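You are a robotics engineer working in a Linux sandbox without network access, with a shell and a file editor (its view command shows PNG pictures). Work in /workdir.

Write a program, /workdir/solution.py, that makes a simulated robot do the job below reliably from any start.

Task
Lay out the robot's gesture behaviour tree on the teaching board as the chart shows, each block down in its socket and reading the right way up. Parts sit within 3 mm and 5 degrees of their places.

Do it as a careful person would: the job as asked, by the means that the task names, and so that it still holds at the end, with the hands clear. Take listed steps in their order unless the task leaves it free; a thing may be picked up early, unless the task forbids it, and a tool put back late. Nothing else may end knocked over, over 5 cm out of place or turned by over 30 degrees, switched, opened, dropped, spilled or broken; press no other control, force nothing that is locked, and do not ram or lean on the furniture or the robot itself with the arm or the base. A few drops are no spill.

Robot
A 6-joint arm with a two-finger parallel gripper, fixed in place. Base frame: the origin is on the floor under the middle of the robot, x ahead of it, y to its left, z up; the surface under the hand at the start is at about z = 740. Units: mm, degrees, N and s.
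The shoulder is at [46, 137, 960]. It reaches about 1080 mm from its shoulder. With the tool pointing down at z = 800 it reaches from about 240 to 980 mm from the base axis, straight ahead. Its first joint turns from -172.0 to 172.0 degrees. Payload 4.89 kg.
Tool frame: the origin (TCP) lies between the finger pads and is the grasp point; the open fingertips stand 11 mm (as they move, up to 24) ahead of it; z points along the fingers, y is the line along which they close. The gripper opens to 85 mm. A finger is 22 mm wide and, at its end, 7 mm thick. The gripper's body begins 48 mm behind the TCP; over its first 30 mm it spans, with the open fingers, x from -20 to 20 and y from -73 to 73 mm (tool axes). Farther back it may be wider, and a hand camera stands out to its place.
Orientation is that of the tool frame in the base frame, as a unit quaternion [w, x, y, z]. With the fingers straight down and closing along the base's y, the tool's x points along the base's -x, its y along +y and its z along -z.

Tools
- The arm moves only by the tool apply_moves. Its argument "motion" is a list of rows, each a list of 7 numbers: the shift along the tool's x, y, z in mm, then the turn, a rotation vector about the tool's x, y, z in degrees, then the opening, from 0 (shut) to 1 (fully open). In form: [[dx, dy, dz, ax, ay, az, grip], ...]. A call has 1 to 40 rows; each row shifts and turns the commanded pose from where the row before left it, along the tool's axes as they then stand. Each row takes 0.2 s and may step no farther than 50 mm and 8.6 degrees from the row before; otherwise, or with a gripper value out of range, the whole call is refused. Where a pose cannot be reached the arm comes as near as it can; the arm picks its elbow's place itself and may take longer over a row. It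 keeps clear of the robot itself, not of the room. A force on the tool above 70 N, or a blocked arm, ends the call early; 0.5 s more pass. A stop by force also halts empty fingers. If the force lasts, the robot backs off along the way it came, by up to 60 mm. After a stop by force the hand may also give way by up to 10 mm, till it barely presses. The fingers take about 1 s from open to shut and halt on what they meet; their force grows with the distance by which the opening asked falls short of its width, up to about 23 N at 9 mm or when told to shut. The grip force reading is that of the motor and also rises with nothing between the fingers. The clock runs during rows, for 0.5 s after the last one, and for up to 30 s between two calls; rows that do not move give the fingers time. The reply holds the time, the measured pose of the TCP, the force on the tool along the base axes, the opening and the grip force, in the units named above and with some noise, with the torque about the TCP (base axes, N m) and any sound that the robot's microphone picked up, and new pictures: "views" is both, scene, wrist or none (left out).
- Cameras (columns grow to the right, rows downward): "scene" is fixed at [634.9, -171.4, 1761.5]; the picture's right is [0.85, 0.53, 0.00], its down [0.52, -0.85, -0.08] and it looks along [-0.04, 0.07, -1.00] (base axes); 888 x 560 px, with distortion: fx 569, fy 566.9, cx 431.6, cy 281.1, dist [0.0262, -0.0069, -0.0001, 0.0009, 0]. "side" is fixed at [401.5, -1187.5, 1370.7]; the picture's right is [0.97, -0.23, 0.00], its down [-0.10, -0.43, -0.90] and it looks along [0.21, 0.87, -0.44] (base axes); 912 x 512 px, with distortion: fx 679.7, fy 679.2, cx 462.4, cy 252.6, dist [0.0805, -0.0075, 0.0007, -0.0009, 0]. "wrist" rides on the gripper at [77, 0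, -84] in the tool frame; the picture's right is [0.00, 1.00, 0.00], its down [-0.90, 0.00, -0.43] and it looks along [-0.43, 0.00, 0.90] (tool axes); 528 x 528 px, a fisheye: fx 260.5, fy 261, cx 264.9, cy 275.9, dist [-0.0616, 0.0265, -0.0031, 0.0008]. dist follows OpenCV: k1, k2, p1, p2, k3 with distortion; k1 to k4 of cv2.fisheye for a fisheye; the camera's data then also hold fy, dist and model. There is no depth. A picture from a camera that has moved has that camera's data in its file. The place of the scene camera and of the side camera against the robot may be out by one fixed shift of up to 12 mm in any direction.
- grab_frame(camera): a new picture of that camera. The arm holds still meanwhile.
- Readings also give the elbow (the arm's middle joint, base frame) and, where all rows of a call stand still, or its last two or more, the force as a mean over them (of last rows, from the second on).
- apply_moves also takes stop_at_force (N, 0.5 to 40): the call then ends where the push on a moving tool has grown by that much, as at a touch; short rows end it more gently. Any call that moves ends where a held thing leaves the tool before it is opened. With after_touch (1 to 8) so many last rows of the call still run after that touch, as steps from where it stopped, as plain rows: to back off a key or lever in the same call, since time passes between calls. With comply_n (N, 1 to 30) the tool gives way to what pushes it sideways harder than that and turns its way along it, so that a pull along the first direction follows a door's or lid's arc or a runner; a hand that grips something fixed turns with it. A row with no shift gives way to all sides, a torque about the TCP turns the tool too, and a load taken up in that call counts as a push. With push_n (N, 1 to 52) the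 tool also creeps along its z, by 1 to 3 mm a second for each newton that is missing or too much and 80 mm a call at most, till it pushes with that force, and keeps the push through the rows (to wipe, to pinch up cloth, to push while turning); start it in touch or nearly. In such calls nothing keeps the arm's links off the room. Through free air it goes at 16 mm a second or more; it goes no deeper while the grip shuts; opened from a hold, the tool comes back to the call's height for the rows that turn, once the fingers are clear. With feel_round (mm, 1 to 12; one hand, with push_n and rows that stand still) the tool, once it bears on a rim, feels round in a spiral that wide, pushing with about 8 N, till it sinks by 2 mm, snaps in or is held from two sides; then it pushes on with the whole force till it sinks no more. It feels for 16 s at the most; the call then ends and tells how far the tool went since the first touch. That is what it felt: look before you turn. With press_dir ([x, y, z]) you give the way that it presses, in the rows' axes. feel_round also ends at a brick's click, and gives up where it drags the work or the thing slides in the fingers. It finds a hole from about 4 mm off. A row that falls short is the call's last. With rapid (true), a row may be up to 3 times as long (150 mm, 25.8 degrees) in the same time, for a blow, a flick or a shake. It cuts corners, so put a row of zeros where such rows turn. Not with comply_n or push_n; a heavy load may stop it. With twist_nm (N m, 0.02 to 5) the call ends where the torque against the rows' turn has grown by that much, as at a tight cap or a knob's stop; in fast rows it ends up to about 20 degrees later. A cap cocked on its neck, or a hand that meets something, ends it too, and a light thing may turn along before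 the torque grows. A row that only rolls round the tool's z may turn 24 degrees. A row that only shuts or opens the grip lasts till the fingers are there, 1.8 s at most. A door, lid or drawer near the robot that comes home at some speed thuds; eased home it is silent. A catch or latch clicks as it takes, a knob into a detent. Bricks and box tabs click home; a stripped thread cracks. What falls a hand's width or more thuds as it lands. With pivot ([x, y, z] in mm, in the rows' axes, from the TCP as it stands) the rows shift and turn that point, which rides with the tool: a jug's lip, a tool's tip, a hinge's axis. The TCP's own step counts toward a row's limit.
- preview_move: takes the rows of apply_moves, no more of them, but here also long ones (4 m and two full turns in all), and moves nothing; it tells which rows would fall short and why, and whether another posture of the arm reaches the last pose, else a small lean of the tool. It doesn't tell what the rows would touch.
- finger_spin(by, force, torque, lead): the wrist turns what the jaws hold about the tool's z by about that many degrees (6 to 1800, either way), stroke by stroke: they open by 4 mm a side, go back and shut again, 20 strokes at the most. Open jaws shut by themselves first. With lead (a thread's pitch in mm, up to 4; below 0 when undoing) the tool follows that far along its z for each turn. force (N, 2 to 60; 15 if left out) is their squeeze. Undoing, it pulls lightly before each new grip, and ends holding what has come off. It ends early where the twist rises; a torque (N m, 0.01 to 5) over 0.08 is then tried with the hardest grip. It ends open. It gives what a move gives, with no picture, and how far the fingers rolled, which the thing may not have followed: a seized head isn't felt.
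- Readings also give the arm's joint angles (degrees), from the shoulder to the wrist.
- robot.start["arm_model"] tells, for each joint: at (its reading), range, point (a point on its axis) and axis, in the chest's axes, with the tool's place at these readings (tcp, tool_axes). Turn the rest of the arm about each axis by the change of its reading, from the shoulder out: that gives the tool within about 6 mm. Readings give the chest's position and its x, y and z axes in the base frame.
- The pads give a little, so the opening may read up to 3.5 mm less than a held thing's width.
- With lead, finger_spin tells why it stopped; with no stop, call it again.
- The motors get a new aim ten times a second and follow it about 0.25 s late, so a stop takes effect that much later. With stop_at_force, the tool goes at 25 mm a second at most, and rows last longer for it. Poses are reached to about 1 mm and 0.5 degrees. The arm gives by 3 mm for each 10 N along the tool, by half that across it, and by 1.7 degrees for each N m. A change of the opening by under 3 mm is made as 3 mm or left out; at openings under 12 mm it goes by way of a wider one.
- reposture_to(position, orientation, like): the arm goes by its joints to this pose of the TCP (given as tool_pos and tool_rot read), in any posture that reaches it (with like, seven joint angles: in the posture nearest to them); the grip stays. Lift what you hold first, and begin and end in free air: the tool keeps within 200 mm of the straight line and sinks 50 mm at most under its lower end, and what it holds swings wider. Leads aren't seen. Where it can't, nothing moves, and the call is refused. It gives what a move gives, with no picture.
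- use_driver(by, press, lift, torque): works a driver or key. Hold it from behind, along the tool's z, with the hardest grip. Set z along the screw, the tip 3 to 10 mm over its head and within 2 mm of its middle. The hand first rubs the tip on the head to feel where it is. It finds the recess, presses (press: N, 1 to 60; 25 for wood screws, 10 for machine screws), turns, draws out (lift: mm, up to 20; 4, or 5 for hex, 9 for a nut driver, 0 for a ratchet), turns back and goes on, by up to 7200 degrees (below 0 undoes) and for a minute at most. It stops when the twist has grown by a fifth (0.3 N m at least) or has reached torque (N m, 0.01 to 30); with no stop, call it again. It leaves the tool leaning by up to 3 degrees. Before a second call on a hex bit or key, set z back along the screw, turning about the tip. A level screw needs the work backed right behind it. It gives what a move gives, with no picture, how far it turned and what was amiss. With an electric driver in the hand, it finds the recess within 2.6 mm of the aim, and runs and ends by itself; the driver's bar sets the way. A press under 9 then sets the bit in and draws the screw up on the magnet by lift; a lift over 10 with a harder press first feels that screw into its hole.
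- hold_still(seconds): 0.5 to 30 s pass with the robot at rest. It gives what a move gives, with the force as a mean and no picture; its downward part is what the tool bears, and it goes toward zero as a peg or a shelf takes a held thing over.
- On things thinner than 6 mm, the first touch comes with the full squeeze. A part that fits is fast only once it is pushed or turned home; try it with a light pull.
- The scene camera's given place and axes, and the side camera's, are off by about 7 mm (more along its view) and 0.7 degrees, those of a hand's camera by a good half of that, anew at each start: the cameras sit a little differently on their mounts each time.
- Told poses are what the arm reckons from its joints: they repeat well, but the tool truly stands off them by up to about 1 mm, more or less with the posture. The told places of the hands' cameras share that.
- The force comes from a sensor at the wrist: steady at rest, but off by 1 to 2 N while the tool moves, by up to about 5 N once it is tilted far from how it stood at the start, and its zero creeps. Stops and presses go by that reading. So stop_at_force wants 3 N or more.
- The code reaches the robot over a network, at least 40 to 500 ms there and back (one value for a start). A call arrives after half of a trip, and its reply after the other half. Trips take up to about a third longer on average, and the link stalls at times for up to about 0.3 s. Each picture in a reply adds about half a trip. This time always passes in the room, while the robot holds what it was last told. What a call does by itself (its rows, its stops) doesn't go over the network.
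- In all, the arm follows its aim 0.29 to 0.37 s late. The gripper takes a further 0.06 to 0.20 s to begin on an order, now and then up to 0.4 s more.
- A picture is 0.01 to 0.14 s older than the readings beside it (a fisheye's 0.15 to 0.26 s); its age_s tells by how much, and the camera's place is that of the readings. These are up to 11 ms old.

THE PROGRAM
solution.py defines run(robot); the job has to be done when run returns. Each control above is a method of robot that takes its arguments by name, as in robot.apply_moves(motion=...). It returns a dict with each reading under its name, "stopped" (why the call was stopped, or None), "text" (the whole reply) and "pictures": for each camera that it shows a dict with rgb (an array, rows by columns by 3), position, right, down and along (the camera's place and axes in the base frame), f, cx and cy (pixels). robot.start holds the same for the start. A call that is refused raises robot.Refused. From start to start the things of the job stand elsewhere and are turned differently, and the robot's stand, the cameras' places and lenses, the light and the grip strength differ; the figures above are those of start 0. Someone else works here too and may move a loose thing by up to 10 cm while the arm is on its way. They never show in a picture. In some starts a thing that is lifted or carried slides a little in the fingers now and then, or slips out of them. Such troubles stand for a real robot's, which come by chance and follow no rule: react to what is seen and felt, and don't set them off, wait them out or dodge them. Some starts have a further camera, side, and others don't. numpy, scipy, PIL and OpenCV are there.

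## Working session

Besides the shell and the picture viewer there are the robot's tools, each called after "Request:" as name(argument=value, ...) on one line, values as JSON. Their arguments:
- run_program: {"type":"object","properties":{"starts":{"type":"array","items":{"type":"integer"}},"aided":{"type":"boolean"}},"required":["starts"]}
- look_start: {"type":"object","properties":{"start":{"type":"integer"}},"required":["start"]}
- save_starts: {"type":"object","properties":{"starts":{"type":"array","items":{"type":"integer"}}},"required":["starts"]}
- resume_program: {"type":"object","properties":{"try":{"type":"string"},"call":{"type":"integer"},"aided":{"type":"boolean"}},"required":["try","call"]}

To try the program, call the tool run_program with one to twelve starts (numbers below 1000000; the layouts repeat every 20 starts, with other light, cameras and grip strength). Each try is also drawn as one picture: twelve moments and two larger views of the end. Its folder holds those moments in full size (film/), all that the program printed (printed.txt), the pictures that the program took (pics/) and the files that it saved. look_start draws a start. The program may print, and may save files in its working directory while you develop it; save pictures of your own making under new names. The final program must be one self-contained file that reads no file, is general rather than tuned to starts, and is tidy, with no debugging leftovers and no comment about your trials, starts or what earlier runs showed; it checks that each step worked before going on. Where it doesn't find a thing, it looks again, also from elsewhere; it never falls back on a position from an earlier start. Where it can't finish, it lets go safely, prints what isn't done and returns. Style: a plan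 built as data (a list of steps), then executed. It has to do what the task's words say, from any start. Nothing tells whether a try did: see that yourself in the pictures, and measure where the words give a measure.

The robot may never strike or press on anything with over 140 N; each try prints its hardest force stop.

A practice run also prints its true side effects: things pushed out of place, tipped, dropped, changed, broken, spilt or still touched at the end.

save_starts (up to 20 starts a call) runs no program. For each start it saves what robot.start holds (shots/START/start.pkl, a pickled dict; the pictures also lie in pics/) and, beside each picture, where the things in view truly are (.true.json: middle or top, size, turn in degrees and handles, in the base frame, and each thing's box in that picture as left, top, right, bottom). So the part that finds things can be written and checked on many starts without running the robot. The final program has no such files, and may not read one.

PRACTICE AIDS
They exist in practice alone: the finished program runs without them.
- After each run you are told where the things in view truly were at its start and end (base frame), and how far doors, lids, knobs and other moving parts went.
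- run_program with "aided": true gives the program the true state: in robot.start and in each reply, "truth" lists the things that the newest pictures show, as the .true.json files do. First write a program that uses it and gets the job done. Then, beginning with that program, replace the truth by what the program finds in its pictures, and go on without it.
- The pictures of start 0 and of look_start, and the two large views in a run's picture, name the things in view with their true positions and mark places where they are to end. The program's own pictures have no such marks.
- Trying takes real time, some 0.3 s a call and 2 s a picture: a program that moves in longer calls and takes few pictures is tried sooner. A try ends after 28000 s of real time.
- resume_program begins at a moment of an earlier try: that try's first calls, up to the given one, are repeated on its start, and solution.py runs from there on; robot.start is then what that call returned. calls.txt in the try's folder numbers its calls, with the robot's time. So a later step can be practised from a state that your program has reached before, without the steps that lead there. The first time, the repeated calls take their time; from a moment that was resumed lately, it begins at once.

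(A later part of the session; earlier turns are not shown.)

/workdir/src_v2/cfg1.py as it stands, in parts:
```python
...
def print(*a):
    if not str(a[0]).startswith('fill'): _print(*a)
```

```bash
cd /workdir; cat src/70_job.py
```

```text
# ---------------------------------------------------------------- the job

def seat(index):
    """The frame, on the board, of a block that is down in a socket."""
    return frame((*SOCKETS[index], BLOCK_HALF[2] - RIM_HEIGHT))


def gap_between(a, b):
    return float(np.linalg.norm(a[:2, 3] - b[:2, 3]))


def gap_in_view(view, a, b):
    """How far apart the labels of two blocks appear, whatever their heights."""
    first, second = ((block @ TOP_FACE)[:3, 3] - view.eye for block in (a, b))
    return float(np.linalg.norm(np.cross(first, unit(second))))


def label_plane(block):
    """The level plane through the middle of a block's label."""
    return frame((block @ TOP_FACE)[:3, 3])


def overlap(a, b):
    """Whether two frames lie too close to be those of two blocks."""
    return math.dist(a[:3, 3], b[:3, 3]) < 13


def underside(block):
    return carry(block, BLOCK_CORNERS)[:, 2].min()


def leans(block):
    """Whether a block rests on none of its faces."""
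    return np.abs(block[2, :3]).max() < math.cos(math.radians(18))


@dataclass
class Grasp:
    """A way to take a block from above, shutting along one of its axes.

    `swept` holds points of the space that the fingers need on the way down and while they shut.
    """
    block: np.ndarray
    axis: int
    slack: float
    shift: float
    tool: np.ndarray
    opening: float
    swept: np.ndarray
    awkwardness: float

    def resemblance(self, other):
        """From 0 for grasps at different places or along different axes to 3 for the same grasp."""
        if self.axis != other.axis or not overlap(self.block, other.block):
            return 0
        return 1 + max(0, 1 - abs(self.shift - other.shift) / 12) * (1 + (self.slack == other.slack))


def grasps_on(block):
    """Yield the grasps of a block. The least awkward is upright, by the ends and in the middle."""
    for axis, side, slack, shift in itertools.product(range(3), (1, -1), GRASP_SLACKS, GRASP_SHIFTS):
        x, y, slope = block[:3, axis]
        heading = wrapped(math.degrees(math.atan2(y, x)) + 90 * side)
        tips = tool_at(block[:3, 3], heading) @ frame((side * shift, 0, 1))
        length, breadth, _ = np.abs(tips[:3, :3].T @ block[:3, :3]) @ BLOCK_HALF
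        if abs(heading) > WRIST_RANGE or abs(slope) > 0.75 or abs(shift) > length + 2:
            continue
        across = np.linspace(-0.5, 0.5, 5) * FINGER_WIDTH
        outward = breadth + np.linspace(2, slack + FINGER_THICKNESS, 3)
        swept = carry(tips, list(itertools.product(across, [*outward, *-outward], (0, -7, -15, -23))))
        tool = tips @ frame((0, 0, -tips_ahead(2 * BLOCK_HALF[axis])))
        awkwardness = (0.3 * axis + 0.1 * (side < 0) + 3 * abs(slope)
                       + 0.8 / slack + 0.15 * math.sqrt(abs(shift)))
        yield Grasp(block, axis, slack, shift, tool, 2 * (breadth + slack), swept, awkwardness)


def squared_in_fingers(tool, block, axis):
    """A block's frame in the tool's, once the fingers have shut on it along one of its axes."""
    grip = inverse(tool) @ block
    squaring = np.cross(grip[:3, axis], [0, np.sign(grip[1, axis]), 0])
    return frame(grip[:3, 3] * (1, 0, 1), turn(np.degrees(squaring)) @ grip[:3, :3])


@dataclass
class Hold:
    """A block in the fingers: its frame in the tool's, the width gripped, its label as gripped."""
    block: Block
    grip: np.ndarray
    width: float
    label: Label
    recognised: bool

    @property
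    def centred(self):
        return abs(self.grip[0, 3]) < 4


class Job:
    """What is known of the table, and the steps that the plan is made of."""

    def __init__(self, robot):
        self.arm = Arm(robot)
        self.first_views = [View(robot.start, camera) for camera in ("wrist", "scene")]
        self.board = self.chart = self.hold = None
        self.cards, self.blocks, self.balked, self.sought_in_vain = [], [], [], []
        self.last_seen = {}

    # ------------------------------------------------------------ getting about

    @property
    def table(self):
        return self.board[2, 3] - BOARD_HEIGHT

    def over_board(self, u, v, height, heading=0.0, pitch=0.0):
        return tool_at(carry(self.board, (u, v, height)), yaw_of(self.board) + 90 + heading, pitch)

    def on_board(self, point):
        return carry(inverse(self.board), point)[:2]

    def plane_at(self, spot, height):
        return at_height(self.board @ frame((*spot, 0)), self.table + height)

    def near_chart(self, tool):
        if self.chart is None:
            return False
        x, y, z = carry(inverse(self.chart) @ tool, HAND_CORNERS).T
        return ((np.abs(x) < SHEET_SIDE + 20) & (y < SHEET_TOP + 20) & (z < 10)).any()

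    def route(self, goal):
        """The way to a pose: up, across and down, all of it clear of the chart."""
        here, goal = self.arm.pose, within_reach(goal)
        while self.near_chart(goal):
            goal = raised(goal, 5)
        z = max(here[2, 3], goal[2, 3])
        way = np.linspace(*[np.append(pose[:2, 3], heading_of(pose)) for pose in (here, goal)], 20)
        while any(self.near_chart(tool_at((x, y, z), heading)) for x, y, heading in way):
            z += 5
        return [within_reach(pose) for pose in (at_height(here, z), at_height(goal, z), goal)]

    def look_from(self, pose):
        return self.arm.look(*self.route(pose))

    def look_over(self, spot):
        return self.look_from(self.over_board(spot[0], spot[1] + 60, 110))

    # ------------------------------------------------------------ board and chart

    def find_board(self):
        """Spot the board, and make sure of it from straight above."""
        lookouts = (self.look_from(tool_at(spot)) for spot in LOOKOUTS)
        views = itertools.chain([self.first_views], ([view] for view in lookouts))
        self.first_views = []
        for group in filter(None, views):
            likeness, board = max((spot_board(view, TABLE_Z) for view in group), key=lambda hit: hit[0])
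            if likeness < 0.33:
                continue
            view = self.look_from(tool_at(carry(board, (0, 30, 170))))
            board, share = fit_board(view, spot_board(view, TABLE_Z)[1], (4, 3, 2))
            if share > 0.5:
                return self.shift_board(board)
        raise Trouble("the board is nowhere to be seen")

    def shift_board(self, board):
        """Note where the board lies now; the blocks in its sockets go with it."""
        self.board = board if self.board is None else at_height(board, self.board[2, 3])
        for block in self.blocks:
            if block.socket is not None:
                block.pose = self.board @ seat(block.socket)

    def track_board(self, view):
        """The board lies loose, so it is measured anew in each picture that relies on it."""
        boxes = [(block.pose, BLOCK_HALF + 1) for block in self.blocks]
        board, share = fit_board(view, self.board, (6, 3, 2), boxes, trust=np.array([0.3, 0.3, 3, 0.5]))
        if share < 0.6:
            self.find_board()
            raise Trouble("the board was not where it had been")
        self.shift_board(board)

    def calibrate_camera(self):
        views = [self.look_from(self.over_board(*stance)) for stance in CALIBRATION_STANCES]
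        mount, board, share = calibrate(views, self.board)
        if share < 0.75:
            self.find_board()
            raise Trouble("the pictures of the board do not agree")
        self.arm.mount, self.board = mount, board

    def read_chart(self):
        """Find the chart and read the card for each socket; like cards become one."""
        for u in (0, -90, 90):
            views = [self.arm.look(self.over_board(u, 90, 200, 0, 54))]
            chart, share = fit_chart(views, spot_chart(views[0], self.board)[1], (7, 5, 3, 2))
            if share > 0.75:
                break
        else:
            raise Trouble("the chart is nowhere to be seen")
        for x, y in READING_SPOTS:
            stance = tool_at(carry(chart, (x, y, 190)), yaw_of(chart) + 90, 35)
            views.append(self.arm.look(stance @ frame(-CAMERA_IN_TOOL)))
            chart, share = fit_chart(views, chart, (4, 3, 2))
            cards = read_cards(views, chart)
            if len(views) > 4 and all(cards):
                break
        self.arm.move(self.over_board(0, 30, 170))
        if share < 0.75 or not all(cards):
            raise Trouble("the chart could not be read")
        self.chart = chart
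        self.cards = [next(first for first in cards if first.likeness(card) > ALIKE) for card in cards]

    # ------------------------------------------------------------ finding blocks

    def note_blocks(self, view, cards, middle, reach):
        """Bring the list of blocks up to date from a picture. Returns those that it shows."""
        shown = []
        for seen in spot_blocks(view, cards, middle, reach):
            same = [block for block in self.blocks if block.card is seen.card
                    and gap_in_view(view, block.pose, seen.pose) < (16 if block.socket is None else 5)]
            block = min(same, key=lambda block: gap_in_view(view, block.pose, seen.pose), default=seen)
            if block is seen:
                self.blocks.append(block)
            elif block.socket is None:
                block.pose = seen.pose
            shown.append(block)
        return shown

    def unaccounted(self, cards):
        return [card for card in dict.fromkeys(cards)
                if sum(block.card is card for block in self.blocks) < self.cards.count(card)]

    def note_missing(self, view, spot, heights=LABEL_HEIGHTS):
        for height in heights:
            missing = self.unaccounted(self.cards)
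            if missing:
                self.note_blocks(view, missing, self.plane_at(spot, height), 170)

    def take_stock(self):
        for spot in SEARCH_SPOTS:
            self.note_missing(self.look_over(spot), spot, LABEL_HEIGHTS[:1])
            if not self.unaccounted(self.cards):
                return
        raise Trouble("not all blocks have been found")

    def study(self, card, spot):
        """Look at a place from four sides. Returns the block there if it leans or shows no label."""
        views = [self.look_over(spot + offset) for offset in STUDY_OFFSETS]
        clues = [Clues(view, card, self.blocks) for view in views]
        plane = self.plane_at(spot, STRAY_HEIGHT)
        places = [place for clue in clues for place in clue.patches(plane, 40)]
        pose = fit_shape(clues, places[0], self.table) if places else None
        if pose is None or not leans(pose):
            for view in views:
                self.note_missing(view, spot)
        if pose is None or any(overlap(pose, block.pose) for block in self.blocks):
            return None
        return Block(card, pose)

    def colour_patches(self, view, card, spot):
        """Places near where a block with this card went astray, at which a view shows its colour."""
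        sheet = box_between(self.chart, (-SHEET_SIDE, -SHEET_TOP, -5), (SHEET_SIDE, SHEET_TOP, 5))
        places = Clues(view, card, self.blocks).patches(self.plane_at(spot, STRAY_HEIGHT), 150)
        patches = [self.on_board(place) for place in places if not hidden_by([sheet], view.eye, place)]
        return [patch for patch in patches
                if card not in self.last_seen or math.dist(patch, self.last_seen[card]) < STRAY_RANGE]

    def leads(self, card):
        """Yield places worth studying for a missing block, noting the labels that show on the way."""
        spots, studied = SEARCH_SPOTS, []
        if card in self.last_seen:
            spots = [*self.last_seen[card] + STUDY_OFFSETS, *spots]
            yield self.last_seen[card]
        for spot in spots:
            view = self.look_over(spot)
            self.note_missing(view, spot)
            if not self.unaccounted([card]):
                return
            for patch in self.colour_patches(view, card, spot):
                if all(math.dist(patch, other) > 25 for other in studied):
                    studied.append(patch)
                    yield patch

    def search(self, card):
        """Look round for missing blocks with this card. Returns one that has to be turned, if any."""
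        if self.unaccounted([card]) and self.sought_in_vain.count(card) < 3:
            for spot in self.leads(card):
                stray = self.study(card, spot)
                if stray or not self.unaccounted([card]):
                    return stray
            self.sought_in_vain += self.unaccounted([card])
        return None

    def forget(self, block):
        self.blocks = [other for other in self.blocks if other is not block]
        self.last_seen[block.card] = self.on_board(block.pose[:3, 3])

    def examine(self, block):
        """Measure a block in two close pictures; note the socket that it fills, or its neighbours."""
        def above():
            heading = heading_of(self.choose_grasp(block).tool)
            return at_height(tool_at(block.pose[:3, 3], heading), self.table + TRAVEL_HEIGHT)

        for offset in EXAMINING_OFFSETS:
            views = [self.look_from(above() @ frame(offset))]
            if block in self.note_blocks(views[0], [block.card], label_plane(block.pose), 110):
                break
        else:
            self.forget(block)
            raise Trouble("the block is no longer where it was")
        views.append(self.look_from(above()))
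        pose = triangulate_label(views, block.pose, block.card)
        if min(block.card.likeness_at(view, pose) for view in views) < 0.55:
            self.forget(block)
            raise Trouble("the two pictures of the block do not agree")
        block.pose = pose
        if (np.abs(self.on_board(pose[:3, 3])) < BOARD_HALF).all():
            self.track_board(views[0])
        block.socket = next((i for i, card in enumerate(self.cards)
                             if card is block.card and self.is_seated(pose, i)), None)
        if block.socket is None:
            others = [card for card in dict.fromkeys(self.cards) if card is not block.card]
            for view in reversed(views):
                self.note_blocks(view, others, label_plane(pose), 70)
        self.blocks = [other for other in self.blocks
                       if other is block or not overlap(pose, other.pose)]

    def is_seated(self, pose, index):
        off = inverse(self.board @ seat(index)) @ pose
        return (np.linalg.norm(off[:2, 3]) < 2.5 and abs(off[2, 3]) < 1.6
                and abs(yaw_of(off)) < 4 and tilt_of(off) < 4)

    # ------------------------------------------------------------ handling blocks

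    def choose_grasp(self, block):
        """The least awkward grasp that has room for the fingers and is unlike those that failed."""
        obstacles = [(other.pose, BLOCK_HALF) for other in self.blocks if other is not block]
        obstacles.append(box_between(self.board, (*-BOARD_HALF, -BOARD_HEIGHT),
                                     (*BOARD_HALF, -RIM_HEIGHT)))

        def cost(grasp):
            cramped = np.maximum(0, 3.5 - clearance(obstacles, grasp.swept))
            return (grasp.awkwardness + 0.6 * cramped.max() + 2 * cramped.mean()
                    + 0.6 * sum(map(grasp.resemblance, self.balked)) + 10 * self.near_chart(grasp.tool))

        return min(grasps_on(block.pose), key=cost)

    def pick(self, block):
        """Take a block and lift it clear of the others."""
        grasp = self.choose_grasp(block)
        self.balked.append(grasp)
        self.arm.opening = grasp.opening
        z = max(self.table + TRAVEL_HEIGHT, grasp.tool[2, 3] + 35)
        self.arm.move(*self.route(at_height(grasp.tool, z)))
        if self.arm.feel(grasp.tool) > 5:
            raise Trouble("a finger met something on the way down")
        self.arm.set_opening(0, views="wrist")
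        view, card, width = self.arm.view, block.card, 2 * BLOCK_HALF[grasp.axis]
        grip = squared_in_fingers(view.tool, block.pose, grasp.axis)
        self.hold = Hold(block, grip, width, Label.on_block(view, view.tool @ grip, card.white),
                         card.likeness_at(view, follow_slide(view, grip, card)) > 0.35)
        if not self.still_holding():
            raise Trouble(f"the fingers shut to {self.arm.reading['width']:.0f} mm, not {width:.0f}")
        self.balked = []
        self.arm.move(self.carrying(self.arm.pose), stride=20)

    def still_holding(self):
        return self.hold is not None and abs(self.arm.reading["width"] - self.hold.width) < 3.5

    def carrying(self, tool):
        """A pose of the hand, brought to the height at which the held block clears the others."""
        return raised(tool, self.table + CARRY_HEIGHT - underside(tool @ self.hold.grip))

    def release(self):
        """Open the fingers a little and draw them up."""
        if self.hold:
            self.hold.block.pose = self.arm.pose @ self.hold.grip
        if self.arm.opening == 0:
            self.arm.set_opening(min(FULL_OPENING, self.arm.reading["width"] + 12))
        self.hold = None
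        z = max(self.table + TRAVEL_HEIGHT, self.arm.pose[2, 3])
        self.arm.move(at_height(self.arm.pose, z), stride=25)

    def set_down(self, heading, pitch=0.0):
        """Carry the held block to the free table, lower it till it touches and let go."""
        block = self.hold.block
        others = [other.pose for other in self.blocks if other is not block]
        spot = max((self.plane_at(spot, 0) for spot in PARKING_SPOTS),
                   key=lambda spot: min([120] + [gap_between(spot, other) for other in others]))
        upright, tool = (self.carrying(tool_at(spot[:3, 3], heading, angle)) for angle in (0, pitch))
        self.arm.move(*self.route(upright), tool)
        self.arm.feel(raised(tool, -CARRY_HEIGHT - 6), stride=3)
        self.release()
        if block not in self.blocks:
            self.forget(block)

    def park(self):
        """Set the held block down, reading as nearly like the board as the wrist allows."""
        heading = wrapped(yaw_of(self.board) - yaw_of(tool_at((0, 0, 0)) @ self.hold.grip))
        self.set_down(np.clip(heading, -100, 100))

    def turn_over(self, stray):
        """Roll a block that shows no label onto its next face; one that leans is just laid flat."""
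        self.forget(stray)
        heading, pitch = ROLLING_STANCE
        rests_flat = not leans(stray.pose)
        self.pick(stray)
        self.set_down(heading, pitch if rests_flat and self.hold.centred else 0.0)

    def aim(self, index):
        """Hover over a socket; measure it and the held block. Returns the pose that seats the block."""
        hold = self.hold
        view = self.look_from(self.carrying(self.board @ seat(index) @ inverse(hold.grip)))
        if not self.still_holding():
            raise Trouble("the block has slipped out")
        hold.block.pose = follow_slide(view, hold.grip, hold.label)
        if hold.label.likeness_at(view, hold.block.pose) < ALIKE:
            raise Trouble("the block has turned in the fingers")
        hold.grip = squared_in_fingers(view.tool, hold.block.pose, 0)
        self.track_board(view)
        return self.board @ seat(index) @ inverse(hold.grip)

    def fits_socket(self):
        """Whether the held block can go into a socket with the hand upright and facing the chart."""
        hold = self.hold
        tool = self.board @ inverse(hold.grip)
        upright = tilt_of(tool) > 172 and abs(wrapped(heading_of(tool) - yaw_of(self.board) - 90)) < 20
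        return upright and hold.recognised and hold.centred and hold.grip[2, 3] > 16.5

    def insert(self, index):
        """Lower the held block into a socket and let go once it is felt to be down."""
        for _ in range(3):
            place = self.aim(index)
            if not self.fits_socket():
                break
            self.arm.move(raised(place, RIM_HEIGHT + 5), stride=15)
            if all(self.arm.feel(raised(place, -1), stride) > 2.5 for stride in (3, 2)):
                self.arm.apply(self.arm.still(3), push_n=8, feel_round=3)
            if not self.still_holding():
                raise Trouble("the block has slipped out")
            if self.arm.pose[2, 3] < place[2, 3] + 2.5:
                return self.release()
        raise Trouble("the block does not go down into the socket")

    def free_hand(self):
        """After trouble: set down whatever is held and get the fingers clear."""
        try:
            if self.hold and self.arm.reading["width"] > NARROWEST_HOLD:
                self.arm.move(self.carrying(self.arm.pose), stride=20)
                self.park()
        except Trouble as trouble:
            print(f"setting the block down: {trouble}")
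        if self.hold and self.arm.reading["width"] <= NARROWEST_HOLD:
            self.hold.block.pose = self.arm.pose @ self.hold.grip
            self.forget(self.hold.block)
        if self.board is not None:
            self.release()

    # ------------------------------------------------------------ sockets

    def is_filled(self, index):
        return any(block.socket == index for block in self.blocks)

    def loose_block(self, card):
        """The next block to lay with this card, label up. Strays on the board come first."""
        for _ in range(6):
            stray = self.search(card)
            if not stray:
                break
            self.turn_over(stray)
        loose = [block for block in self.blocks if block.card is card and block.socket is None]
        if not loose:
            raise Trouble("no block with this label is to be seen")
        return min(loose, key=lambda block: np.abs(self.on_board(block.pose[:3, 3]))[0])

    def fill(self, index):
        """Bring the right block into a socket, unless it is there."""
        if self.is_filled(index):
            return
        block = self.loose_block(self.cards[index])
        self.examine(block)
        if block.socket is None:
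            self.pick(block)
            if not self.fits_socket():
                raise Trouble("the block has to be set down and gripped anew")
            self.insert(index)
            self.examine(block)
        if not self.is_filled(index):
            raise Trouble("the block is not down in this socket")

    def inspect(self):
        """Look the board over; a socket whose block is not seen in place counts as unfilled."""
        doubtful = [block for block in self.blocks if block.socket is not None]
        for spot in INSPECTION_SPOTS:
            if not doubtful:
                break
            view = self.look_over(spot)
            self.track_board(view)
            for block in list(doubtful):
                pose = align_label([view], block.pose, block.card, LEVEL)
                if block.card.likeness_at(view, pose) > ALIKE and self.is_seated(pose, block.socket):
                    doubtful.remove(block)
        for block in doubtful:
            block.socket = None

    def withdraw(self):
        self.arm.opening = FULL_OPENING
        self.arm.move(*self.route(self.over_board(0, -100, 220)))
```

```bash
cd /workdir; cat src/10_head.py src/80_plan.py src/devwrap.py
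```

```text
"""Lay out the gesture behaviour tree on the teaching board as the chart shows.

The hand camera does the measuring. The board's sockets calibrate it, the chart tells
which label belongs in which socket, and each block is measured on the table, again in
the fingers, and once more in its socket. Units: mm, degrees, N.

Frames are 4 x 4 matrices. A board, chart or block frame has x in the reading direction,
y toward the top of the print and z out of the printed face.
"""
import itertools
import math
from dataclasses import dataclass
from typing import Callable

import cv2
import numpy as np
from scipy.ndimage import gaussian_filter
from scipy.optimize import least_squares
from scipy.spatial.transform import Rotation

# The teaching kit. The board's frame lies at its middle, level with the sockets' rims.
SOCKETS = np.array([(-40, 90), (-140, 45), (-70, 45), (20, 45), (-80, 0), (90, 0),
                    (-145, -45), (-80, -45), (-15, -45), (55, -45), (120, -45),
                    (80, -90), (145, -90)], float)
SOCKET_HALF = np.array([21.0, 13.0])
RIM_WIDTH = 2.1
RIM_HEIGHT = 5.0
BOARD_HALF = np.array([180.0, 113.0])
BOARD_FACE_HALF = np.array([177.0, 110.0])
BOARD_HEIGHT = 19.0
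BLOCK_HALF = np.array([20.0, 12.0, 9.0])
BLOCK_CORNERS = BLOCK_HALF * list(itertools.product((-1, 1), repeat=3))
LABEL_HALF = np.array([18.0, 10.5])

# The chart shows the sockets' layout enlarged, with a card like a label at each socket.
CHART_ZOOM = np.array([1.127, 1.142, 1.0])
CARD_HALF = np.array([28.4, 17.3, 0.0])
CARD_ZOOM = 1.475
CHART_LEAN = 60.0
SHEET_SIDE, SHEET_TOP = 210.0, 166.0

# The robot.
TABLE_Z = 740.0
FULL_OPENING = 85.0
CAMERA_IN_TOOL = np.array([77.0, 0.0, -84.0])
TOOL_DOWN = np.diag([-1.0, 1.0, -1.0])
HAND_CORNERS = [(x, side * y, z) for side in (-1, 1) for x, y, z in (
    (-12, 0, 32), (12, 0, 32), (-12, 45, 20), (12, 45, 20),
    (-20, 73, -30), (20, 73, -30), (105, 25, -60))]
FINGER_WIDTH, FINGER_THICKNESS = 22.0, 7.0
FIRST_AXIS = np.array([60.0, 0.0])
WRIST_RANGE = 115.0
TOUCH_FORCE = 5.0
NARROWEST_HOLD = 15.0

# Grasps: the room left between each open finger and the block, and shifts off the block's middle.
GRASP_SLACKS = (8.0, 2.5)
GRASP_SHIFTS = range(-21, 22, 3)

# Heights above the table: of the empty hand, and of the underside of a carried block.
TRAVEL_HEIGHT = 85.0
CARRY_HEIGHT = 44.0

# The hand's heading and pitch in which a block that is let go rolls onto its next face.
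ROLLING_STANCE = (45.0, -64.0)

# Heights at which an upturned label may lie: in a tray, on the board, on another block.
LABEL_HEIGHTS = (21.0, 35.0, 50.0)

# How high the middle of a fallen block is taken to lie, and how far it may have tumbled.
STRAY_HEIGHT = 20.0
STRAY_RANGE = 220.0

# Where to look from. Lookouts are in the base frame, reading spots in the chart's,
# the rest in the board's; a stance is a position, then heading and pitch.
LOOKOUTS = [(620, y, 1000) for y in (-100, 150, -350)]
CALIBRATION_STANCES = [(0, 30, 170), (-60, 0, 100, 70), (-70, 60, 60), (70, 30, 60),
                       (60, 0, 100, -70), (0, 30, 130, 0, 25)]
READING_SPOTS = [(-90, -10), (-120, 70), (-20, 90), (100, -10), (-160, 30), (20, 30)]
SEARCH_SPOTS = [(-300, 0), (300, 0), (300, 70), (-300, 70), (0, 0), (-200, -70), (200, -70),
                (0, -190), (-300, -170), (300, -170), (-430, 30), (430, 30), (0, 70)]
STUDY_OFFSETS = np.array([(0, 0), (-60, -50), (60, -50), (0, 60)])
EXAMINING_OFFSETS = [(-68, 45, 0), (-68, -45, 0), (-90, 0, 0)]
PARKING_SPOTS = [(u, -215) for u in (0, -70, 70, -140, 140)]
INSPECTION_SPOTS = [(-70, 20), (70, -30), (0, 60), (-70, -60)]


class Trouble(Exception):
    """A step did not work; the message says what was seen or felt."""


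# ---------------------------------------------------------------- the plan

@dataclass
class Step:
    name: str
    action: Callable
    arguments: tuple = ()
    tries: int = 2
    vital: bool = False


PREPARE = [Step("find the board", Job.find_board, vital=True),
           Step("calibrate the camera", Job.calibrate_camera, tries=3, vital=True),
           Step("read the chart", Job.read_chart, tries=3, vital=True),
           Step("find the blocks", Job.take_stock, tries=1)]
FILL = [Step(f"fill socket {i + 1}", Job.fill, (i,), tries=8) for i in range(len(SOCKETS))]
INSPECT = [Step("look the board over", Job.inspect)]

# A second and third round of filling do nothing unless a socket was found wanting.
PLAN = PREPARE + FILL + INSPECT + FILL + INSPECT + FILL + [Step("withdraw the hand", Job.withdraw)]


def carry_out(job, step):
    """Try a step till it works or its tries are used up. Returns whether it worked."""
    for _ in range(step.tries):
        try:
            step.action(job, *step.arguments)
            return True
        except Trouble as trouble:
            print(f"{step.name}: {trouble}")
        try:
            job.free_hand()
        except Trouble as trouble:
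            print(f"clearing the hand: {trouble}")
    return False


def run(robot):
    job = Job(robot)
    for step in PLAN:
        if not carry_out(job, step) and step.vital:
            print(f"Not done: could not {step.name}, so no block has been laid.")
            return
    unfilled = [i + 1 for i in range(len(SOCKETS)) if not job.is_filled(i)]
    if unfilled:
        print(f"Not done: sockets {unfilled} lack their blocks.")
    else:
        print("All blocks are in their sockets.")


# ======== development only
import pickle, time
NAMES=['sequence','run condition','lights','selector','sequence','sequence','nose-up condition','clockwise','anticlockwise','side condition','repeat','clockwise','forward']
def things(r):
    T=r.get('truth') or []
    return T['things'] if isinstance(T,dict) else T
class Rec:
    def __init__(s,robot):
        s.r=robot; s.start=robot.start; s.Refused=robot.Refused; s.log=[('start',{},s.pack(robot.start))]
    def pack(s,r):
        r=dict(r)
        if r.get('pictures'):
            r['pictures']={k:{**v,'rgb':cv2.imencode('.png',np.asarray(v['rgb']))[1]} for k,v in r['pictures'].items()}
        return r
    def __getattr__(s,n):
        f=getattr(s.r,n)
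        def g(**kw):
            r=f(**kw); s.log.append(('/'.join(STACK),kw,s.pack(r))); return r
        return g
STACK=[]; NOTES=[]; JOB=[]; HOOKS={}
def note(*a): NOTES.append('%d %s | '%(len(JOB[0].arm.robot.log),'/'.join(STACK))+' '.join(str(np.round(x,2)) if isinstance(x,(float,np.ndarray,np.floating)) else str(x) for x in a))
def true_of(job,pose):
    T=[t for t in things(job.arm.reading) if t['name'].endswith('block')]
    return min(T,key=lambda t:np.linalg.norm(t['centre']-pose[:3,3])) if T else None
def wrap(name):
    f=getattr(Job,name)
    def g(self,*a):
        STACK.append(name+(str(a[0]) if a and isinstance(a[0],int) else ''))
        try:
            if 'pre_'+name in HOOKS: HOOKS['pre_'+name](self,*a)
            g0=self.hold.grip.copy() if self.hold else None
            r=f(self,*a)
            if name=='examine':
                b=a[0]; t=true_of(self,b.pose)
                if t: note('err',b.pose[:3,3]-t['centre'],'yaw',wrapped(yaw_of(b.pose)-t['yaw']),'tilt',tilt_of(b.pose),t['tilt'],b.socket, '' if b.socket is None else (inverse(self.board@seat(b.socket))@b.pose)[:3,3])
            if name=='aim':
                d=inverse(g0)@self.hold.grip; note('grip',d[:3,3],Rotation.from_matrix(d[:3,:3]).as_rotvec(degrees=True),'lk',self.hold.label.likeness_at(self.arm.view,self.hold.block.pose),self.hold.label.likeness(self.hold.block.card),'err',(lambda t:t and self.hold.block.pose[:3,3]-t['centre'])(true_of(self,self.hold.block.pose))); self.place=r
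            if name=='calibrate_camera': note(self.arm.mount,self.board[:3,3],yaw_of(self.board))
            if name=='read_chart': note([self.cards.index(c) for c in self.cards],(inverse(self.board)@self.chart)[:3,3])
            return r
        except Trouble as e:
            note('TROUBLE',e); raise
        finally: STACK.pop()
    setattr(Job,name,g)
    for st in PLAN:
        if st.action is f: st.action=g
for n in 'find_board calibrate_camera read_chart search examine pick release park aim insert free_hand fill inspect withdraw turn_over study set_down'.split():
    if hasattr(Job,n): wrap(n)
HOOKS['pre_release']=lambda j: any('insert' in s for s in STACK) and note('down',(j.arm.pose-j.place)[:3,3],j.arm.reading['contact_force'],str(j.arm.reading['stopped'])[:60])
_fb=fit_board
def fit_board(view,board,reaches,boxes=(),trust=.05):
    r=_fb(view,board,reaches,boxes,trust)
    if JOB and len(boxes): note('board',(r[0]-board)[:3,3],wrapped(yaw_of(r[0])-yaw_of(board)),r[1],board_edges(view,r[0],2,boxes).sought)
    return r
_fs=fit_shape
def fit_shape(clues,place,floor):
    r=_fs(clues,place,floor)
    if JOB and r is not None:
        j=JOB[0]; t=true_of(j,r)
        note('shape',j.on_board(r[:3,3]).round(),'z',r[2,3]-floor,'up',r[2,:3],t and (t['name'],(r[:3,3]-t['centre']).round(1),t['tilt']))
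    elif JOB: note('noshape',JOB[0].on_board(place).round())
    return r
_init=Job.__init__
def _i(self,robot): _init(self,robot); JOB.append(self)
Job.__init__=_i
_run=run
def run(robot):
    robot=Rec(robot); t0=time.process_time()
    try:
        _run(robot)
        j=JOB[0]
        if j.board is not None and things(robot.start):
            r=robot.apply_moves(motion=j.arm.still(1),views='both'); bad=[]
            for i,n in enumerate(NAMES):
                g=j.board@seat(i)
                t=min([t for t in things(r) if t['name']==n+' block'],key=lambda t:np.linalg.norm(t['centre']-g[:3,3]),default=None)
                if not t or np.linalg.norm((t['centre']-g[:3,3])[:2])>2.5 or abs(t['centre'][2]-763)>.6 or t['tilt']>2 or abs(wrapped(t['yaw']-yaw_of(g)))>4: bad.append((i,t and (t['centre'],t['tilt'],t['yaw'])))
            print('TRUTH','ok' if not bad else bad if len(bad)<4 else [b[0] for b in bad],'cpu %.0f'%(time.process_time()-t0))
    finally:
        j=JOB[0]
        pickle.dump(robot.log,open('log.pkl','wb')); open('txt.txt','w').write('\n'.join(NOTES)+'\n')
        pickle.dump((j.arm.mount,j.board,j.chart,[(c.rgb,c.white) for c in j.cards]),open('job.pkl','wb'))
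```

View /workdir/runs/017_start133002/film.png

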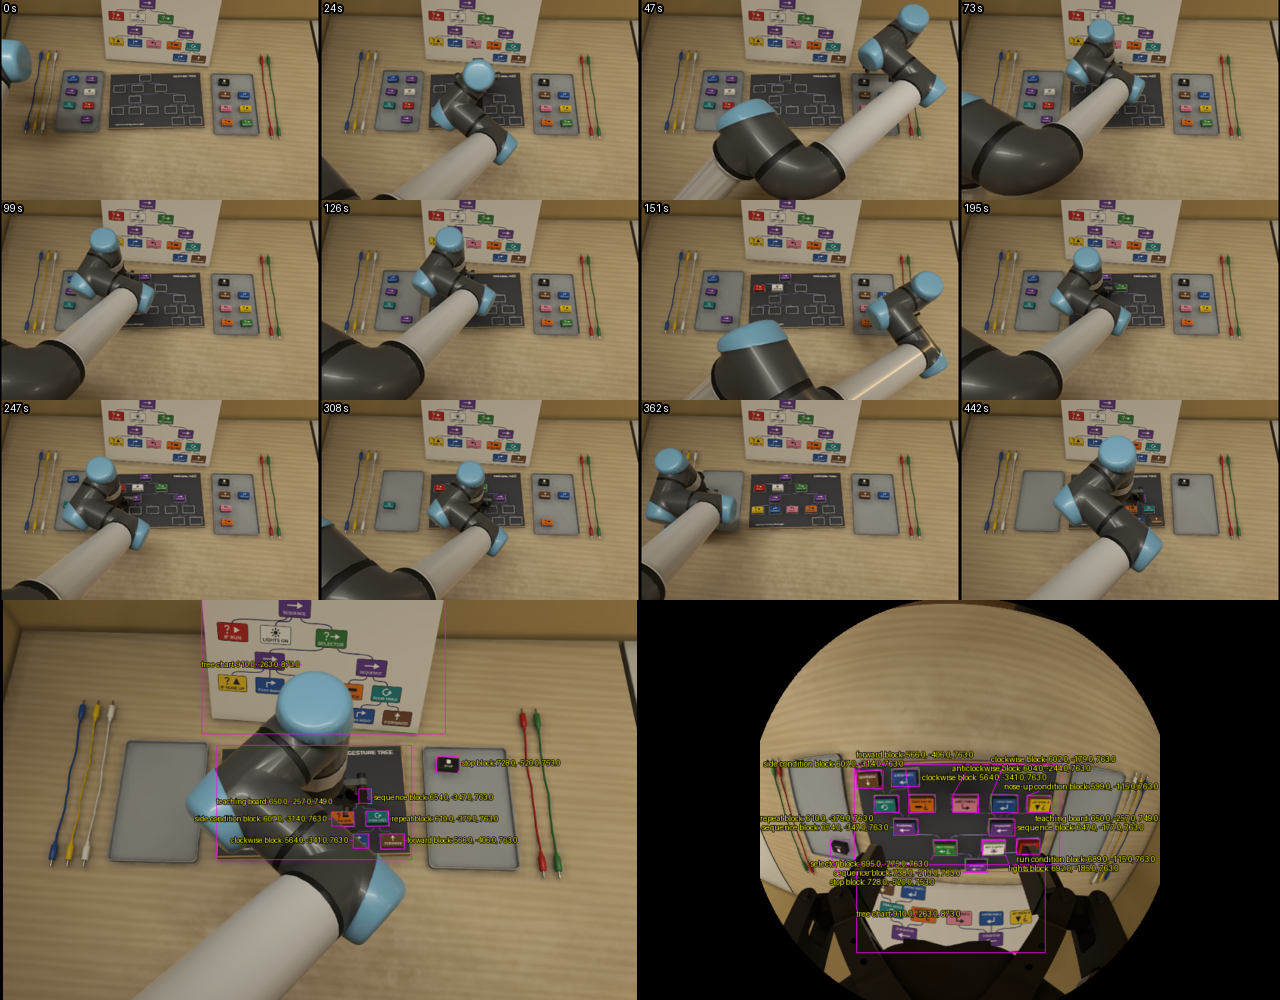

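```bash
cd /workdir; cp solution.py final_017.py; cat > solution.py <<'E'
def run(robot):
    print(robot.start["text"][:1500])
    print(robot.start.get("stopped"))
E
```

```text
(no output)
```

Request:
resume_program(try="017_start133002", call=69)

```text
start 133002: the program ran to its end; ended at 165 s after 0 calls; force stops 1, the hardest at 70 N; side effects: tree board is still touched; tree pick is still touched; picture: runs/018_start133002/film.png
truly, at the start (base frame, mm): teaching board middle [650.0, -256.0, 749.0], turned -87.0 degrees; sequence block middle [563.0, 0.0, 753.0], turned -89.0 degrees; run condition block middle [618.0, 0.0, 753.0], turned -88.0 degrees; lights block middle [673.0, 0.0, 753.0], turned -87.0 degrees; selector block middle [563.0, -592.0, 753.0], turned -87.0 degrees; sequence block middle [673.0, 72.0, 753.0], turned -95.0 degrees; sequence block middle [728.0, 0.0, 753.0], turned -90.0 degrees; nose-up condition block middle [618.0, -592.0, 753.0], turned -89.0 degrees; clockwise block middle [673.0, -592.0, 753.0], turned -94.0 degrees; anticlockwise block middle [618.0, -520.0, 753.0], turned -89.0 degrees; side condition block middle [563.0, -520.0, 753.0], turned -92.0 degrees; repeat block middle [618.0, 72.0, 753.0], turned -94.0 degrees; clockwise block middle [728.0, 72.0, 753.0], turned -86.0 degrees; forward block middle [673.0, -520.0, 753.0], turned -93.0 degrees; white jack plug middle [532.0, 161.0, 746.0], turned -90.0 degrees; yellow jack plug middle [532.0, 191.0, 746.0], turned -90.0 degrees
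truly, at the end (base frame, mm): teaching board middle [650.0, -257.0, 749.0], turned -87.0 degrees; sequence block middle [563.0, 0.0, 753.0], turned -89.0 degrees; run condition block middle [689.0, -115.0, 763.0], turned -87.0 degrees; lights block middle [692.0, -185.0, 763.0], turned -88.0 degrees; selector block middle [696.0, -275.0, 765.0], turned -87.0 degrees; sequence block middle [673.0, 72.0, 753.0], turned -95.0 degrees; sequence block middle [738.0, -213.0, 763.0], turned -87.0 degrees; nose-up condition block middle [618.0, -592.0, 753.0], turned -89.0 degrees; clockwise block middle [673.0, -592.0, 753.0], turned -94.0 degrees; anticlockwise block middle [618.0, -520.0, 753.0], turned -89.0 degrees; side condition block middle [563.0, -520.0, 753.0], turned -92.0 degrees; repeat block middle [618.0, 72.0, 753.0], turned -94.0 degrees; clockwise block middle [728.0, 72.0, 753.0], turned -86.0 degrees; forward block middle [673.0, -520.0, 753.0], turned -93.0 degrees; tree chart middle [910.0, -263.0, 873.0], turned -93.0 degrees; stop block middle [728.0, -520.0, 753.0], turned -94.0 degrees
time_s: 164.8
tool_pos: [695.2, -274.7, 781.7]
tool_rot: [0.001, -0.021, 1.0, -0.001]
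contact_force: [1.0, -2.1, -0.2]
mean force: [-0.62, 0.34, 7.7]
torque: [-0.08, 0.03, -0.02]
width: 40.0
finger_force: 30.8
joint angles: [-34.5, 41.4, 0.0, 89.3, 130.8, 90.0, -36.9]
elbow: [294.9, -154.1, 1279.1]
joints allow a turn about the tool's z of: [210.0, -130.0]
the tool went since the first touch: [-0.3, -1.5, 0.1]
chest position: [0.0, -0.0, 960.0]
chest axes: [[1.0, -0.0001, 0.0], [0.0001, 1.0, 0.0001], [0.0, -0.0001, 1.0]]
stops so far: 1, the hardest at 70 N
stopped in row 3: it sank and bears again, or is held from two sides; the commanded pose is now the measured one
stopped in row 3: it sank and bears again, or is held from two sides; the commanded pose is now the measured one
```

Request:
resume_program(try="017_start133002", call=150)

```text
start 133002: the program ran to its end; ended at 340 s after 0 calls; force stops 0; side effects: tree board is still touched; tree side is still touched; picture: runs/019_start133002/film.png
truly, at the start (base frame, mm): teaching board middle [650.0, -256.0, 749.0], turned -87.0 degrees; sequence block middle [563.0, 0.0, 753.0], turned -89.0 degrees; run condition block middle [618.0, 0.0, 753.0], turned -88.0 degrees; lights block middle [673.0, 0.0, 753.0], turned -87.0 degrees; selector block middle [563.0, -592.0, 753.0], turned -87.0 degrees; sequence block middle [673.0, 72.0, 753.0], turned -95.0 degrees; sequence block middle [728.0, 0.0, 753.0], turned -90.0 degrees; nose-up condition block middle [618.0, -592.0, 753.0], turned -89.0 degrees; clockwise block middle [673.0, -592.0, 753.0], turned -94.0 degrees; anticlockwise block middle [618.0, -520.0, 753.0], turned -89.0 degrees; side condition block middle [563.0, -520.0, 753.0], turned -92.0 degrees; repeat block middle [618.0, 72.0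, 753.0], turned -94.0 degrees; clockwise block middle [728.0, 72.0, 753.0], turned -86.0 degrees; forward block middle [673.0, -520.0, 753.0], turned -93.0 degrees; white jack plug middle [532.0, 161.0, 746.0], turned -90.0 degrees; yellow jack plug middle [532.0, 191.0, 746.0], turned -90.0 degrees
truly, at the end (base frame, mm): teaching board middle [650.0, -257.0, 749.0], turned -88.0 degrees; sequence block middle [647.0, -177.0, 763.0], turned -88.0 degrees; run condition block middle [689.0, -115.0, 763.0], turned -87.0 degrees; lights block middle [692.0, -185.0, 763.0], turned -88.0 degrees; selector block middle [695.0, -275.0, 763.0], turned -88.0 degrees; sequence block middle [654.0, -347.0, 763.0], turned -87.0 degrees; sequence block middle [738.0, -213.0, 763.0], turned -88.0 degrees; nose-up condition block middle [599.0, -115.0, 763.0], turned -88.0 degrees; clockwise block middle [673.0, -592.0, 753.0], turned -94.0 degrees; anticlockwise block middle [604.0, -244.0, 763.0], turned -88.0 degrees; side condition block middle [607.0, -314.0, 764.0], turned -88.0 degrees; repeat block middle [618.0, 72.0, 753.0], turned -94.0 degrees; clockwise block middle [602.0, -179.0, 763.0], turned -88.0 degrees; forward block middle [673.0, -520.0, 753.0], turned -93.0 degrees; stop block middle [728.0, -520.0, 753.0], turned -94.0 degrees; block tray middle [645.0, -556.0, 746.0], turned -90.0 degrees
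time_s: 339.8
tool_pos: [606.5, -313.6, 781.6]
tool_rot: [-0.003, -0.016, 1.0, 0.0]
contact_force: [1.0, -0.5, -0.1]
mean force: [0.58, -0.37, 8.12]
torque: [-0.01, 0.08, 0.0]
width: 40.0
finger_force: 31.1
joint angles: [-42.0, 35.3, 0.0, 100.8, 135.8, 90.2, -43.8]
elbow: [246.9, -159.1, 1307.1]
joints allow a turn about the tool's z of: [210.0, -130.0]
the tool went since the first touch: [-0.2, 0.5, 0.1]
chest position: [0.1, 0.1, 960.0]
chest axes: [[1.0, 0.0, 0.0], [0.0, 1.0, 0.0], [0.0, 0.0, 1.0]]
stops so far: 1, the hardest at 70 N
stopped in row 3: it sank and bears again, or is held from two sides; the commanded pose is now the measured one
stopped in row 3: it sank and bears again, or is held from two sides; the commanded pose is now the measured one
```

Request:
resume_program(try="017_start133002", call=68)

```text
start 133002: the program ran to its end; ended at 159 s after 0 calls; force stops 1, the hardest at 70 N; side effects: tree board is still touched; tree pick is still touched; picture: runs/020_start133002/film.png
truly, at the start (base frame, mm): teaching board middle [650.0, -256.0, 749.0], turned -87.0 degrees; sequence block middle [563.0, 0.0, 753.0], turned -89.0 degrees; run condition block middle [618.0, 0.0, 753.0], turned -88.0 degrees; lights block middle [673.0, 0.0, 753.0], turned -87.0 degrees; selector block middle [563.0, -592.0, 753.0], turned -87.0 degrees; sequence block middle [673.0, 72.0, 753.0], turned -95.0 degrees; sequence block middle [728.0, 0.0, 753.0], turned -90.0 degrees; nose-up condition block middle [618.0, -592.0, 753.0], turned -89.0 degrees; clockwise block middle [673.0, -592.0, 753.0], turned -94.0 degrees; anticlockwise block middle [618.0, -520.0, 753.0], turned -89.0 degrees; side condition block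 middle [563.0, -520.0, 753.0], turned -92.0 degrees; repeat block middle [618.0, 72.0, 753.0], turned -94.0 degrees; clockwise block middle [728.0, 72.0, 753.0], turned -86.0 degrees; forward block middle [673.0, -520.0, 753.0], turned -93.0 degrees; white jack plug middle [532.0, 161.0, 746.0], turned -90.0 degrees; yellow jack plug middle [532.0, 191.0, 746.0], turned -90.0 degrees
truly, at the end (base frame, mm): teaching board middle [650.0, -256.0, 749.0], turned -87.0 degrees; sequence block middle [563.0, 0.0, 753.0], turned -89.0 degrees; run condition block middle [689.0, -113.0, 763.0], turned -87.0 degrees; lights block middle [692.0, -183.0, 763.0], turned -88.0 degrees; selector block middle [696.0, -273.0, 765.0], turned -87.0 degrees; sequence block middle [673.0, 72.0, 753.0], turned -95.0 degrees; sequence block middle [738.0, -211.0, 763.0], turned -87.0 degrees; nose-up condition block middle [618.0, -592.0, 753.0], turned -89.0 degrees; clockwise block middle [673.0, -592.0, 753.0], turned -94.0 degrees; anticlockwise block middle [618.0, -520.0, 753.0], turned -89.0 degrees; side condition block middle [563.0, -520.0, 753.0], turned -92.0 degrees; repeat block middle [618.0, 72.0, 753.0], turned -94.0 degrees; clockwise block middle [728.0, 72.0, 753.0], turned -86.0 degrees; forward block middle [673.0, -520.0, 753.0], turned -93.0 degrees; tree chart middle [910.0, -263.0, 873.0], turned -93.0 degrees; stop block middle [728.0, -520.0, 753.0], turned -94.0 degrees
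time_s: 159.3
tool_pos: [695.5, -273.1, 781.7]
tool_rot: [0.003, -0.024, 1.0, -0.002]
contact_force: [0.1, -0.1, 0.5]
mean force: [-0.75, 0.38, 5.32]
torque: [-0.02, 0.01, 0.01]
width: 40.0
finger_force: 30.8
joint angles: [-34.4, 41.3, 0.0, 89.5, 131.2, 90.0, -37.1]
elbow: [294.9, -153.1, 1279.1]
joints allow a turn about the tool's z of: [210.0, -130.0]
chest position: [0.0, 0.1, 960.0]
chest axes: [[1.0, 0.0, 0.0], [0.0, 1.0, 0.0], [0.0, 0.0, 1.0]]
stops so far: 1, the hardest at 70 N
stopped in row 4: the force on the tool changed by as much as was asked; the commanded pose now lies on the row's line, as far along as the tool got
stopped in row 4: the force on the tool changed by as much as was asked; the commanded pose now lies on the row's line, as far along as the tool got
```

Request:
resume_program(try="017_start133002", call=67)

```text
start 133002: the program ran to its end; ended at 158 s after 0 calls; force stops 1, the hardest at 70 N; side effects: tree board is still touched; tree pick is still touched; picture: runs/021_start133002/film.png
truly, at the start (base frame, mm): teaching board middle [650.0, -256.0, 749.0], turned -87.0 degrees; sequence block middle [563.0, 0.0, 753.0], turned -89.0 degrees; run condition block middle [618.0, 0.0, 753.0], turned -88.0 degrees; lights block middle [673.0, 0.0, 753.0], turned -87.0 degrees; selector block middle [563.0, -592.0, 753.0], turned -87.0 degrees; sequence block middle [673.0, 72.0, 753.0], turned -95.0 degrees; sequence block middle [728.0, 0.0, 753.0], turned -90.0 degrees; nose-up condition block middle [618.0, -592.0, 753.0], turned -89.0 degrees; clockwise block middle [673.0, -592.0, 753.0], turned -94.0 degrees; anticlockwise block middle [618.0, -520.0, 753.0], turned -89.0 degrees;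 side condition block middle [563.0, -520.0, 753.0], turned -92.0 degrees; repeat block middle [618.0, 72.0, 753.0], turned -94.0 degrees; clockwise block middle [728.0, 72.0, 753.0], turned -86.0 degrees; forward block middle [673.0, -520.0, 753.0], turned -93.0 degrees; white jack plug middle [532.0, 161.0, 746.0], turned -90.0 degrees; yellow jack plug middle [532.0, 191.0, 746.0], turned -90.0 degrees
truly, at the end (base frame, mm): teaching board middle [650.0, -256.0, 749.0], turned -87.0 degrees; sequence block middle [563.0, 0.0, 753.0], turned -89.0 degrees; run condition block middle [689.0, -113.0, 763.0], turned -87.0 degrees; lights block middle [692.0, -183.0, 763.0], turned -88.0 degrees; selector block middle [696.0, -273.0, 765.0], turned -87.0 degrees; sequence block middle [673.0, 72.0, 753.0], turned -95.0 degrees; sequence block middle [738.0, -211.0, 763.0], turned -87.0 degrees; nose-up condition block middle [618.0, -592.0, 753.0], turned -89.0 degrees; clockwise block middle [673.0, -592.0, 753.0], turned -94.0 degrees; anticlockwise block middle [618.0, -520.0, 753.0], turned -89.0 degrees; side condition block middle [563.0, -520.0, 753.0], turned -92.0 degrees; repeat block middle [618.0, 72.0, 753.0], turned -94.0 degrees; clockwise block middle [728.0, 72.0, 753.0], turned -86.0 degrees; forward block middle [673.0, -520.0, 753.0], turned -93.0 degrees; tree chart middle [910.0, -263.0, 873.0], turned -93.0 degrees; stop block middle [728.0, -520.0, 753.0], turned -94.0 degrees
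time_s: 157.8
tool_pos: [695.5, -273.1, 781.8]
tool_rot: [0.003, -0.024, 1.0, -0.003]
contact_force: [0.3, -0.1, 0.3]
mean force: [-0.56, -0.85, 5.03]
torque: [-0.05, 0.03, 0.0]
width: 40.0
finger_force: 30.8
joint angles: [-34.4, 41.3, 0.0, 89.6, 131.4, 90.1, -37.1]
elbow: [294.9, -153.1, 1279.1]
joints allow a turn about the tool's z of: [210.0, -130.0]
chest position: [0.0, 0.1, 960.0]
chest axes: [[1.0, 0.0, 0.0], [0.0, 1.0, 0.0], [0.0, 0.0, 1.0]]
stops so far: 1, the hardest at 70 N
stopped in row 6: the force on the tool changed by as much as was asked; the commanded pose now lies on the row's line, as far along as the tool got
stopped in row 6: the force on the tool changed by as much as was asked; the commanded pose now lies on the row's line, as far along as the tool got
```

Request:
resume_program(try="017_start133002", call=66)

```text
start 133002: the program ran to its end; ended at 156 s after 0 calls; force stops 1, the hardest at 70 N; side effects: tree pick is still touched; picture: runs/022_start133002/film.png
truly, at the start (base frame, mm): teaching board middle [650.0, -256.0, 749.0], turned -87.0 degrees; sequence block middle [563.0, 0.0, 753.0], turned -89.0 degrees; run condition block middle [618.0, 0.0, 753.0], turned -88.0 degrees; lights block middle [673.0, 0.0, 753.0], turned -87.0 degrees; selector block middle [563.0, -592.0, 753.0], turned -87.0 degrees; sequence block middle [673.0, 72.0, 753.0], turned -95.0 degrees; sequence block middle [728.0, 0.0, 753.0], turned -90.0 degrees; nose-up condition block middle [618.0, -592.0, 753.0], turned -89.0 degrees; clockwise block middle [673.0, -592.0, 753.0], turned -94.0 degrees; anticlockwise block middle [618.0, -520.0, 753.0], turned -89.0 degrees; side condition block middle [563.0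, -520.0, 753.0], turned -92.0 degrees; repeat block middle [618.0, 72.0, 753.0], turned -94.0 degrees; clockwise block middle [728.0, 72.0, 753.0], turned -86.0 degrees; forward block middle [673.0, -520.0, 753.0], turned -93.0 degrees; white jack plug middle [532.0, 161.0, 746.0], turned -90.0 degrees; yellow jack plug middle [532.0, 191.0, 746.0], turned -90.0 degrees
truly, at the end (base frame, mm): teaching board middle [650.0, -256.0, 749.0], turned -87.0 degrees; sequence block middle [563.0, 0.0, 753.0], turned -89.0 degrees; run condition block middle [689.0, -113.0, 763.0], turned -87.0 degrees; lights block middle [692.0, -183.0, 763.0], turned -88.0 degrees; selector block middle [695.0, -272.0, 773.0], turned -87.0 degrees; sequence block middle [673.0, 72.0, 753.0], turned -95.0 degrees; sequence block middle [738.0, -211.0, 763.0], turned -87.0 degrees; nose-up condition block middle [618.0, -592.0, 753.0], turned -89.0 degrees; clockwise block middle [673.0, -592.0, 753.0], turned -94.0 degrees; anticlockwise block middle [618.0, -520.0, 753.0], turned -89.0 degrees; side condition block middle [563.0, -520.0, 753.0], turned -92.0 degrees; repeat block middle [618.0, 72.0, 753.0], turned -94.0 degrees; clockwise block middle [728.0, 72.0, 753.0], turned -86.0 degrees; forward block middle [673.0, -520.0, 753.0], turned -93.0 degrees; tree chart middle [910.0, -263.0, 873.0], turned -93.0 degrees; stop block middle [728.0, -520.0, 753.0], turned -94.0 degrees
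time_s: 156.1
tool_pos: [694.9, -272.4, 790.2]
tool_rot: [-0.001, -0.024, 1.0, 0.001]
contact_force: [-0.1, 0.1, 0.1]
mean force: [0.19, 0.21, -0.12]
torque: [-0.04, 0.0, 0.01]
width: 40.0
finger_force: 30.8
joint angles: [-34.4, 40.6, 0.0, 89.0, 129.5, 90.0, -37.1]
elbow: [291.9, -151.1, 1283.1]
joints allow a turn about the tool's z of: [210.0, -130.0]
chest position: [0.0, 0.1, 960.0]
chest axes: [[1.0, 0.0, 0.0], [0.0, 1.0, 0.0], [0.0, 0.0, 1.0]]
stops so far: 1, the hardest at 70 N
None
```

Request:
resume_program(try="017_start133002", call=33)

```text
start 133002: the program ran to its end; ended at 87 s after 0 calls; force stops 1, the hardest at 70 N; side effects: none; picture: runs/023_start133002/film.png
truly, at the start (base frame, mm): teaching board middle [650.0, -256.0, 749.0], turned -87.0 degrees; sequence block middle [563.0, 0.0, 753.0], turned -89.0 degrees; run condition block middle [618.0, 0.0, 753.0], turned -88.0 degrees; lights block middle [673.0, 0.0, 753.0], turned -87.0 degrees; selector block middle [563.0, -592.0, 753.0], turned -87.0 degrees; sequence block middle [673.0, 72.0, 753.0], turned -95.0 degrees; sequence block middle [728.0, 0.0, 753.0], turned -90.0 degrees; nose-up condition block middle [618.0, -592.0, 753.0], turned -89.0 degrees; clockwise block middle [673.0, -592.0, 753.0], turned -94.0 degrees; anticlockwise block middle [618.0, -520.0, 753.0], turned -89.0 degrees; side condition block middle [563.0, -520.0, 753.0], turned -92.0 degrees; repeat block middle [618.0, 72.0, 753.0], turned -94.0 degrees; clockwise block middle [728.0, 72.0, 753.0], turned -86.0 degrees; forward block middle [673.0, -520.0, 753.0], turned -93.0 degrees; white jack plug middle [532.0, 161.0, 746.0], turned -90.0 degrees; yellow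 jack plug middle [532.0, 191.0, 746.0], turned -90.0 degrees
truly, at the end (base frame, mm): teaching board middle [650.0, -256.0, 749.0], turned -87.0 degrees; sequence block middle [563.0, 0.0, 753.0], turned -89.0 degrees; run condition block middle [618.0, 0.0, 753.0], turned -88.0 degrees; lights block middle [673.0, 0.0, 753.0], turned -87.0 degrees; selector block middle [563.0, -592.0, 753.0], turned -87.0 degrees; sequence block middle [673.0, 72.0, 753.0], turned -95.0 degrees; sequence block middle [738.0, -211.0, 763.0], turned -87.0 degrees; nose-up condition block middle [618.0, -592.0, 753.0], turned -89.0 degrees; clockwise block middle [673.0, -592.0, 753.0], turned -94.0 degrees; anticlockwise block middle [618.0, -520.0, 753.0], turned -89.0 degrees; side condition block middle [563.0, -520.0, 753.0], turned -92.0 degrees; repeat block middle [618.0, 72.0, 753.0], turned -94.0 degrees; clockwise block middle [728.0, 72.0, 753.0], turned -86.0 degrees; forward block middle [673.0, -520.0, 753.0], turned -93.0 degrees; node tray middle [645.0, 36.0, 746.0], turned -90.0 degrees; white patch lead middle [685.0, 160.0, 743.0]
time_s: 87.3
tool_pos: [617.7, 1.1, 824.5]
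tool_rot: [-0.002, -0.013, 1.0, 0.001]
contact_force: [0.1, 0.4, -0.3]
mean force: [-0.6, -0.2, -0.19]
torque: [-0.06, 0.02, -0.01]
width: 52.1
finger_force: 0.1
joint angles: [-13.8, 23.7, 0.0, 112.4, 135.9, 89.9, -15.3]
elbow: [226.9, -34.1, 1349.1]
joints allow a turn about the tool's z of: [190.0, -160.0]
chest position: [0.0, 0.1, 960.0]
chest axes: [[1.0, 0.0, 0.0], [0.0, 1.0, 0.0], [0.0, 0.0, 1.0]]
stops so far: 1, the hardest at 70 N
None
```

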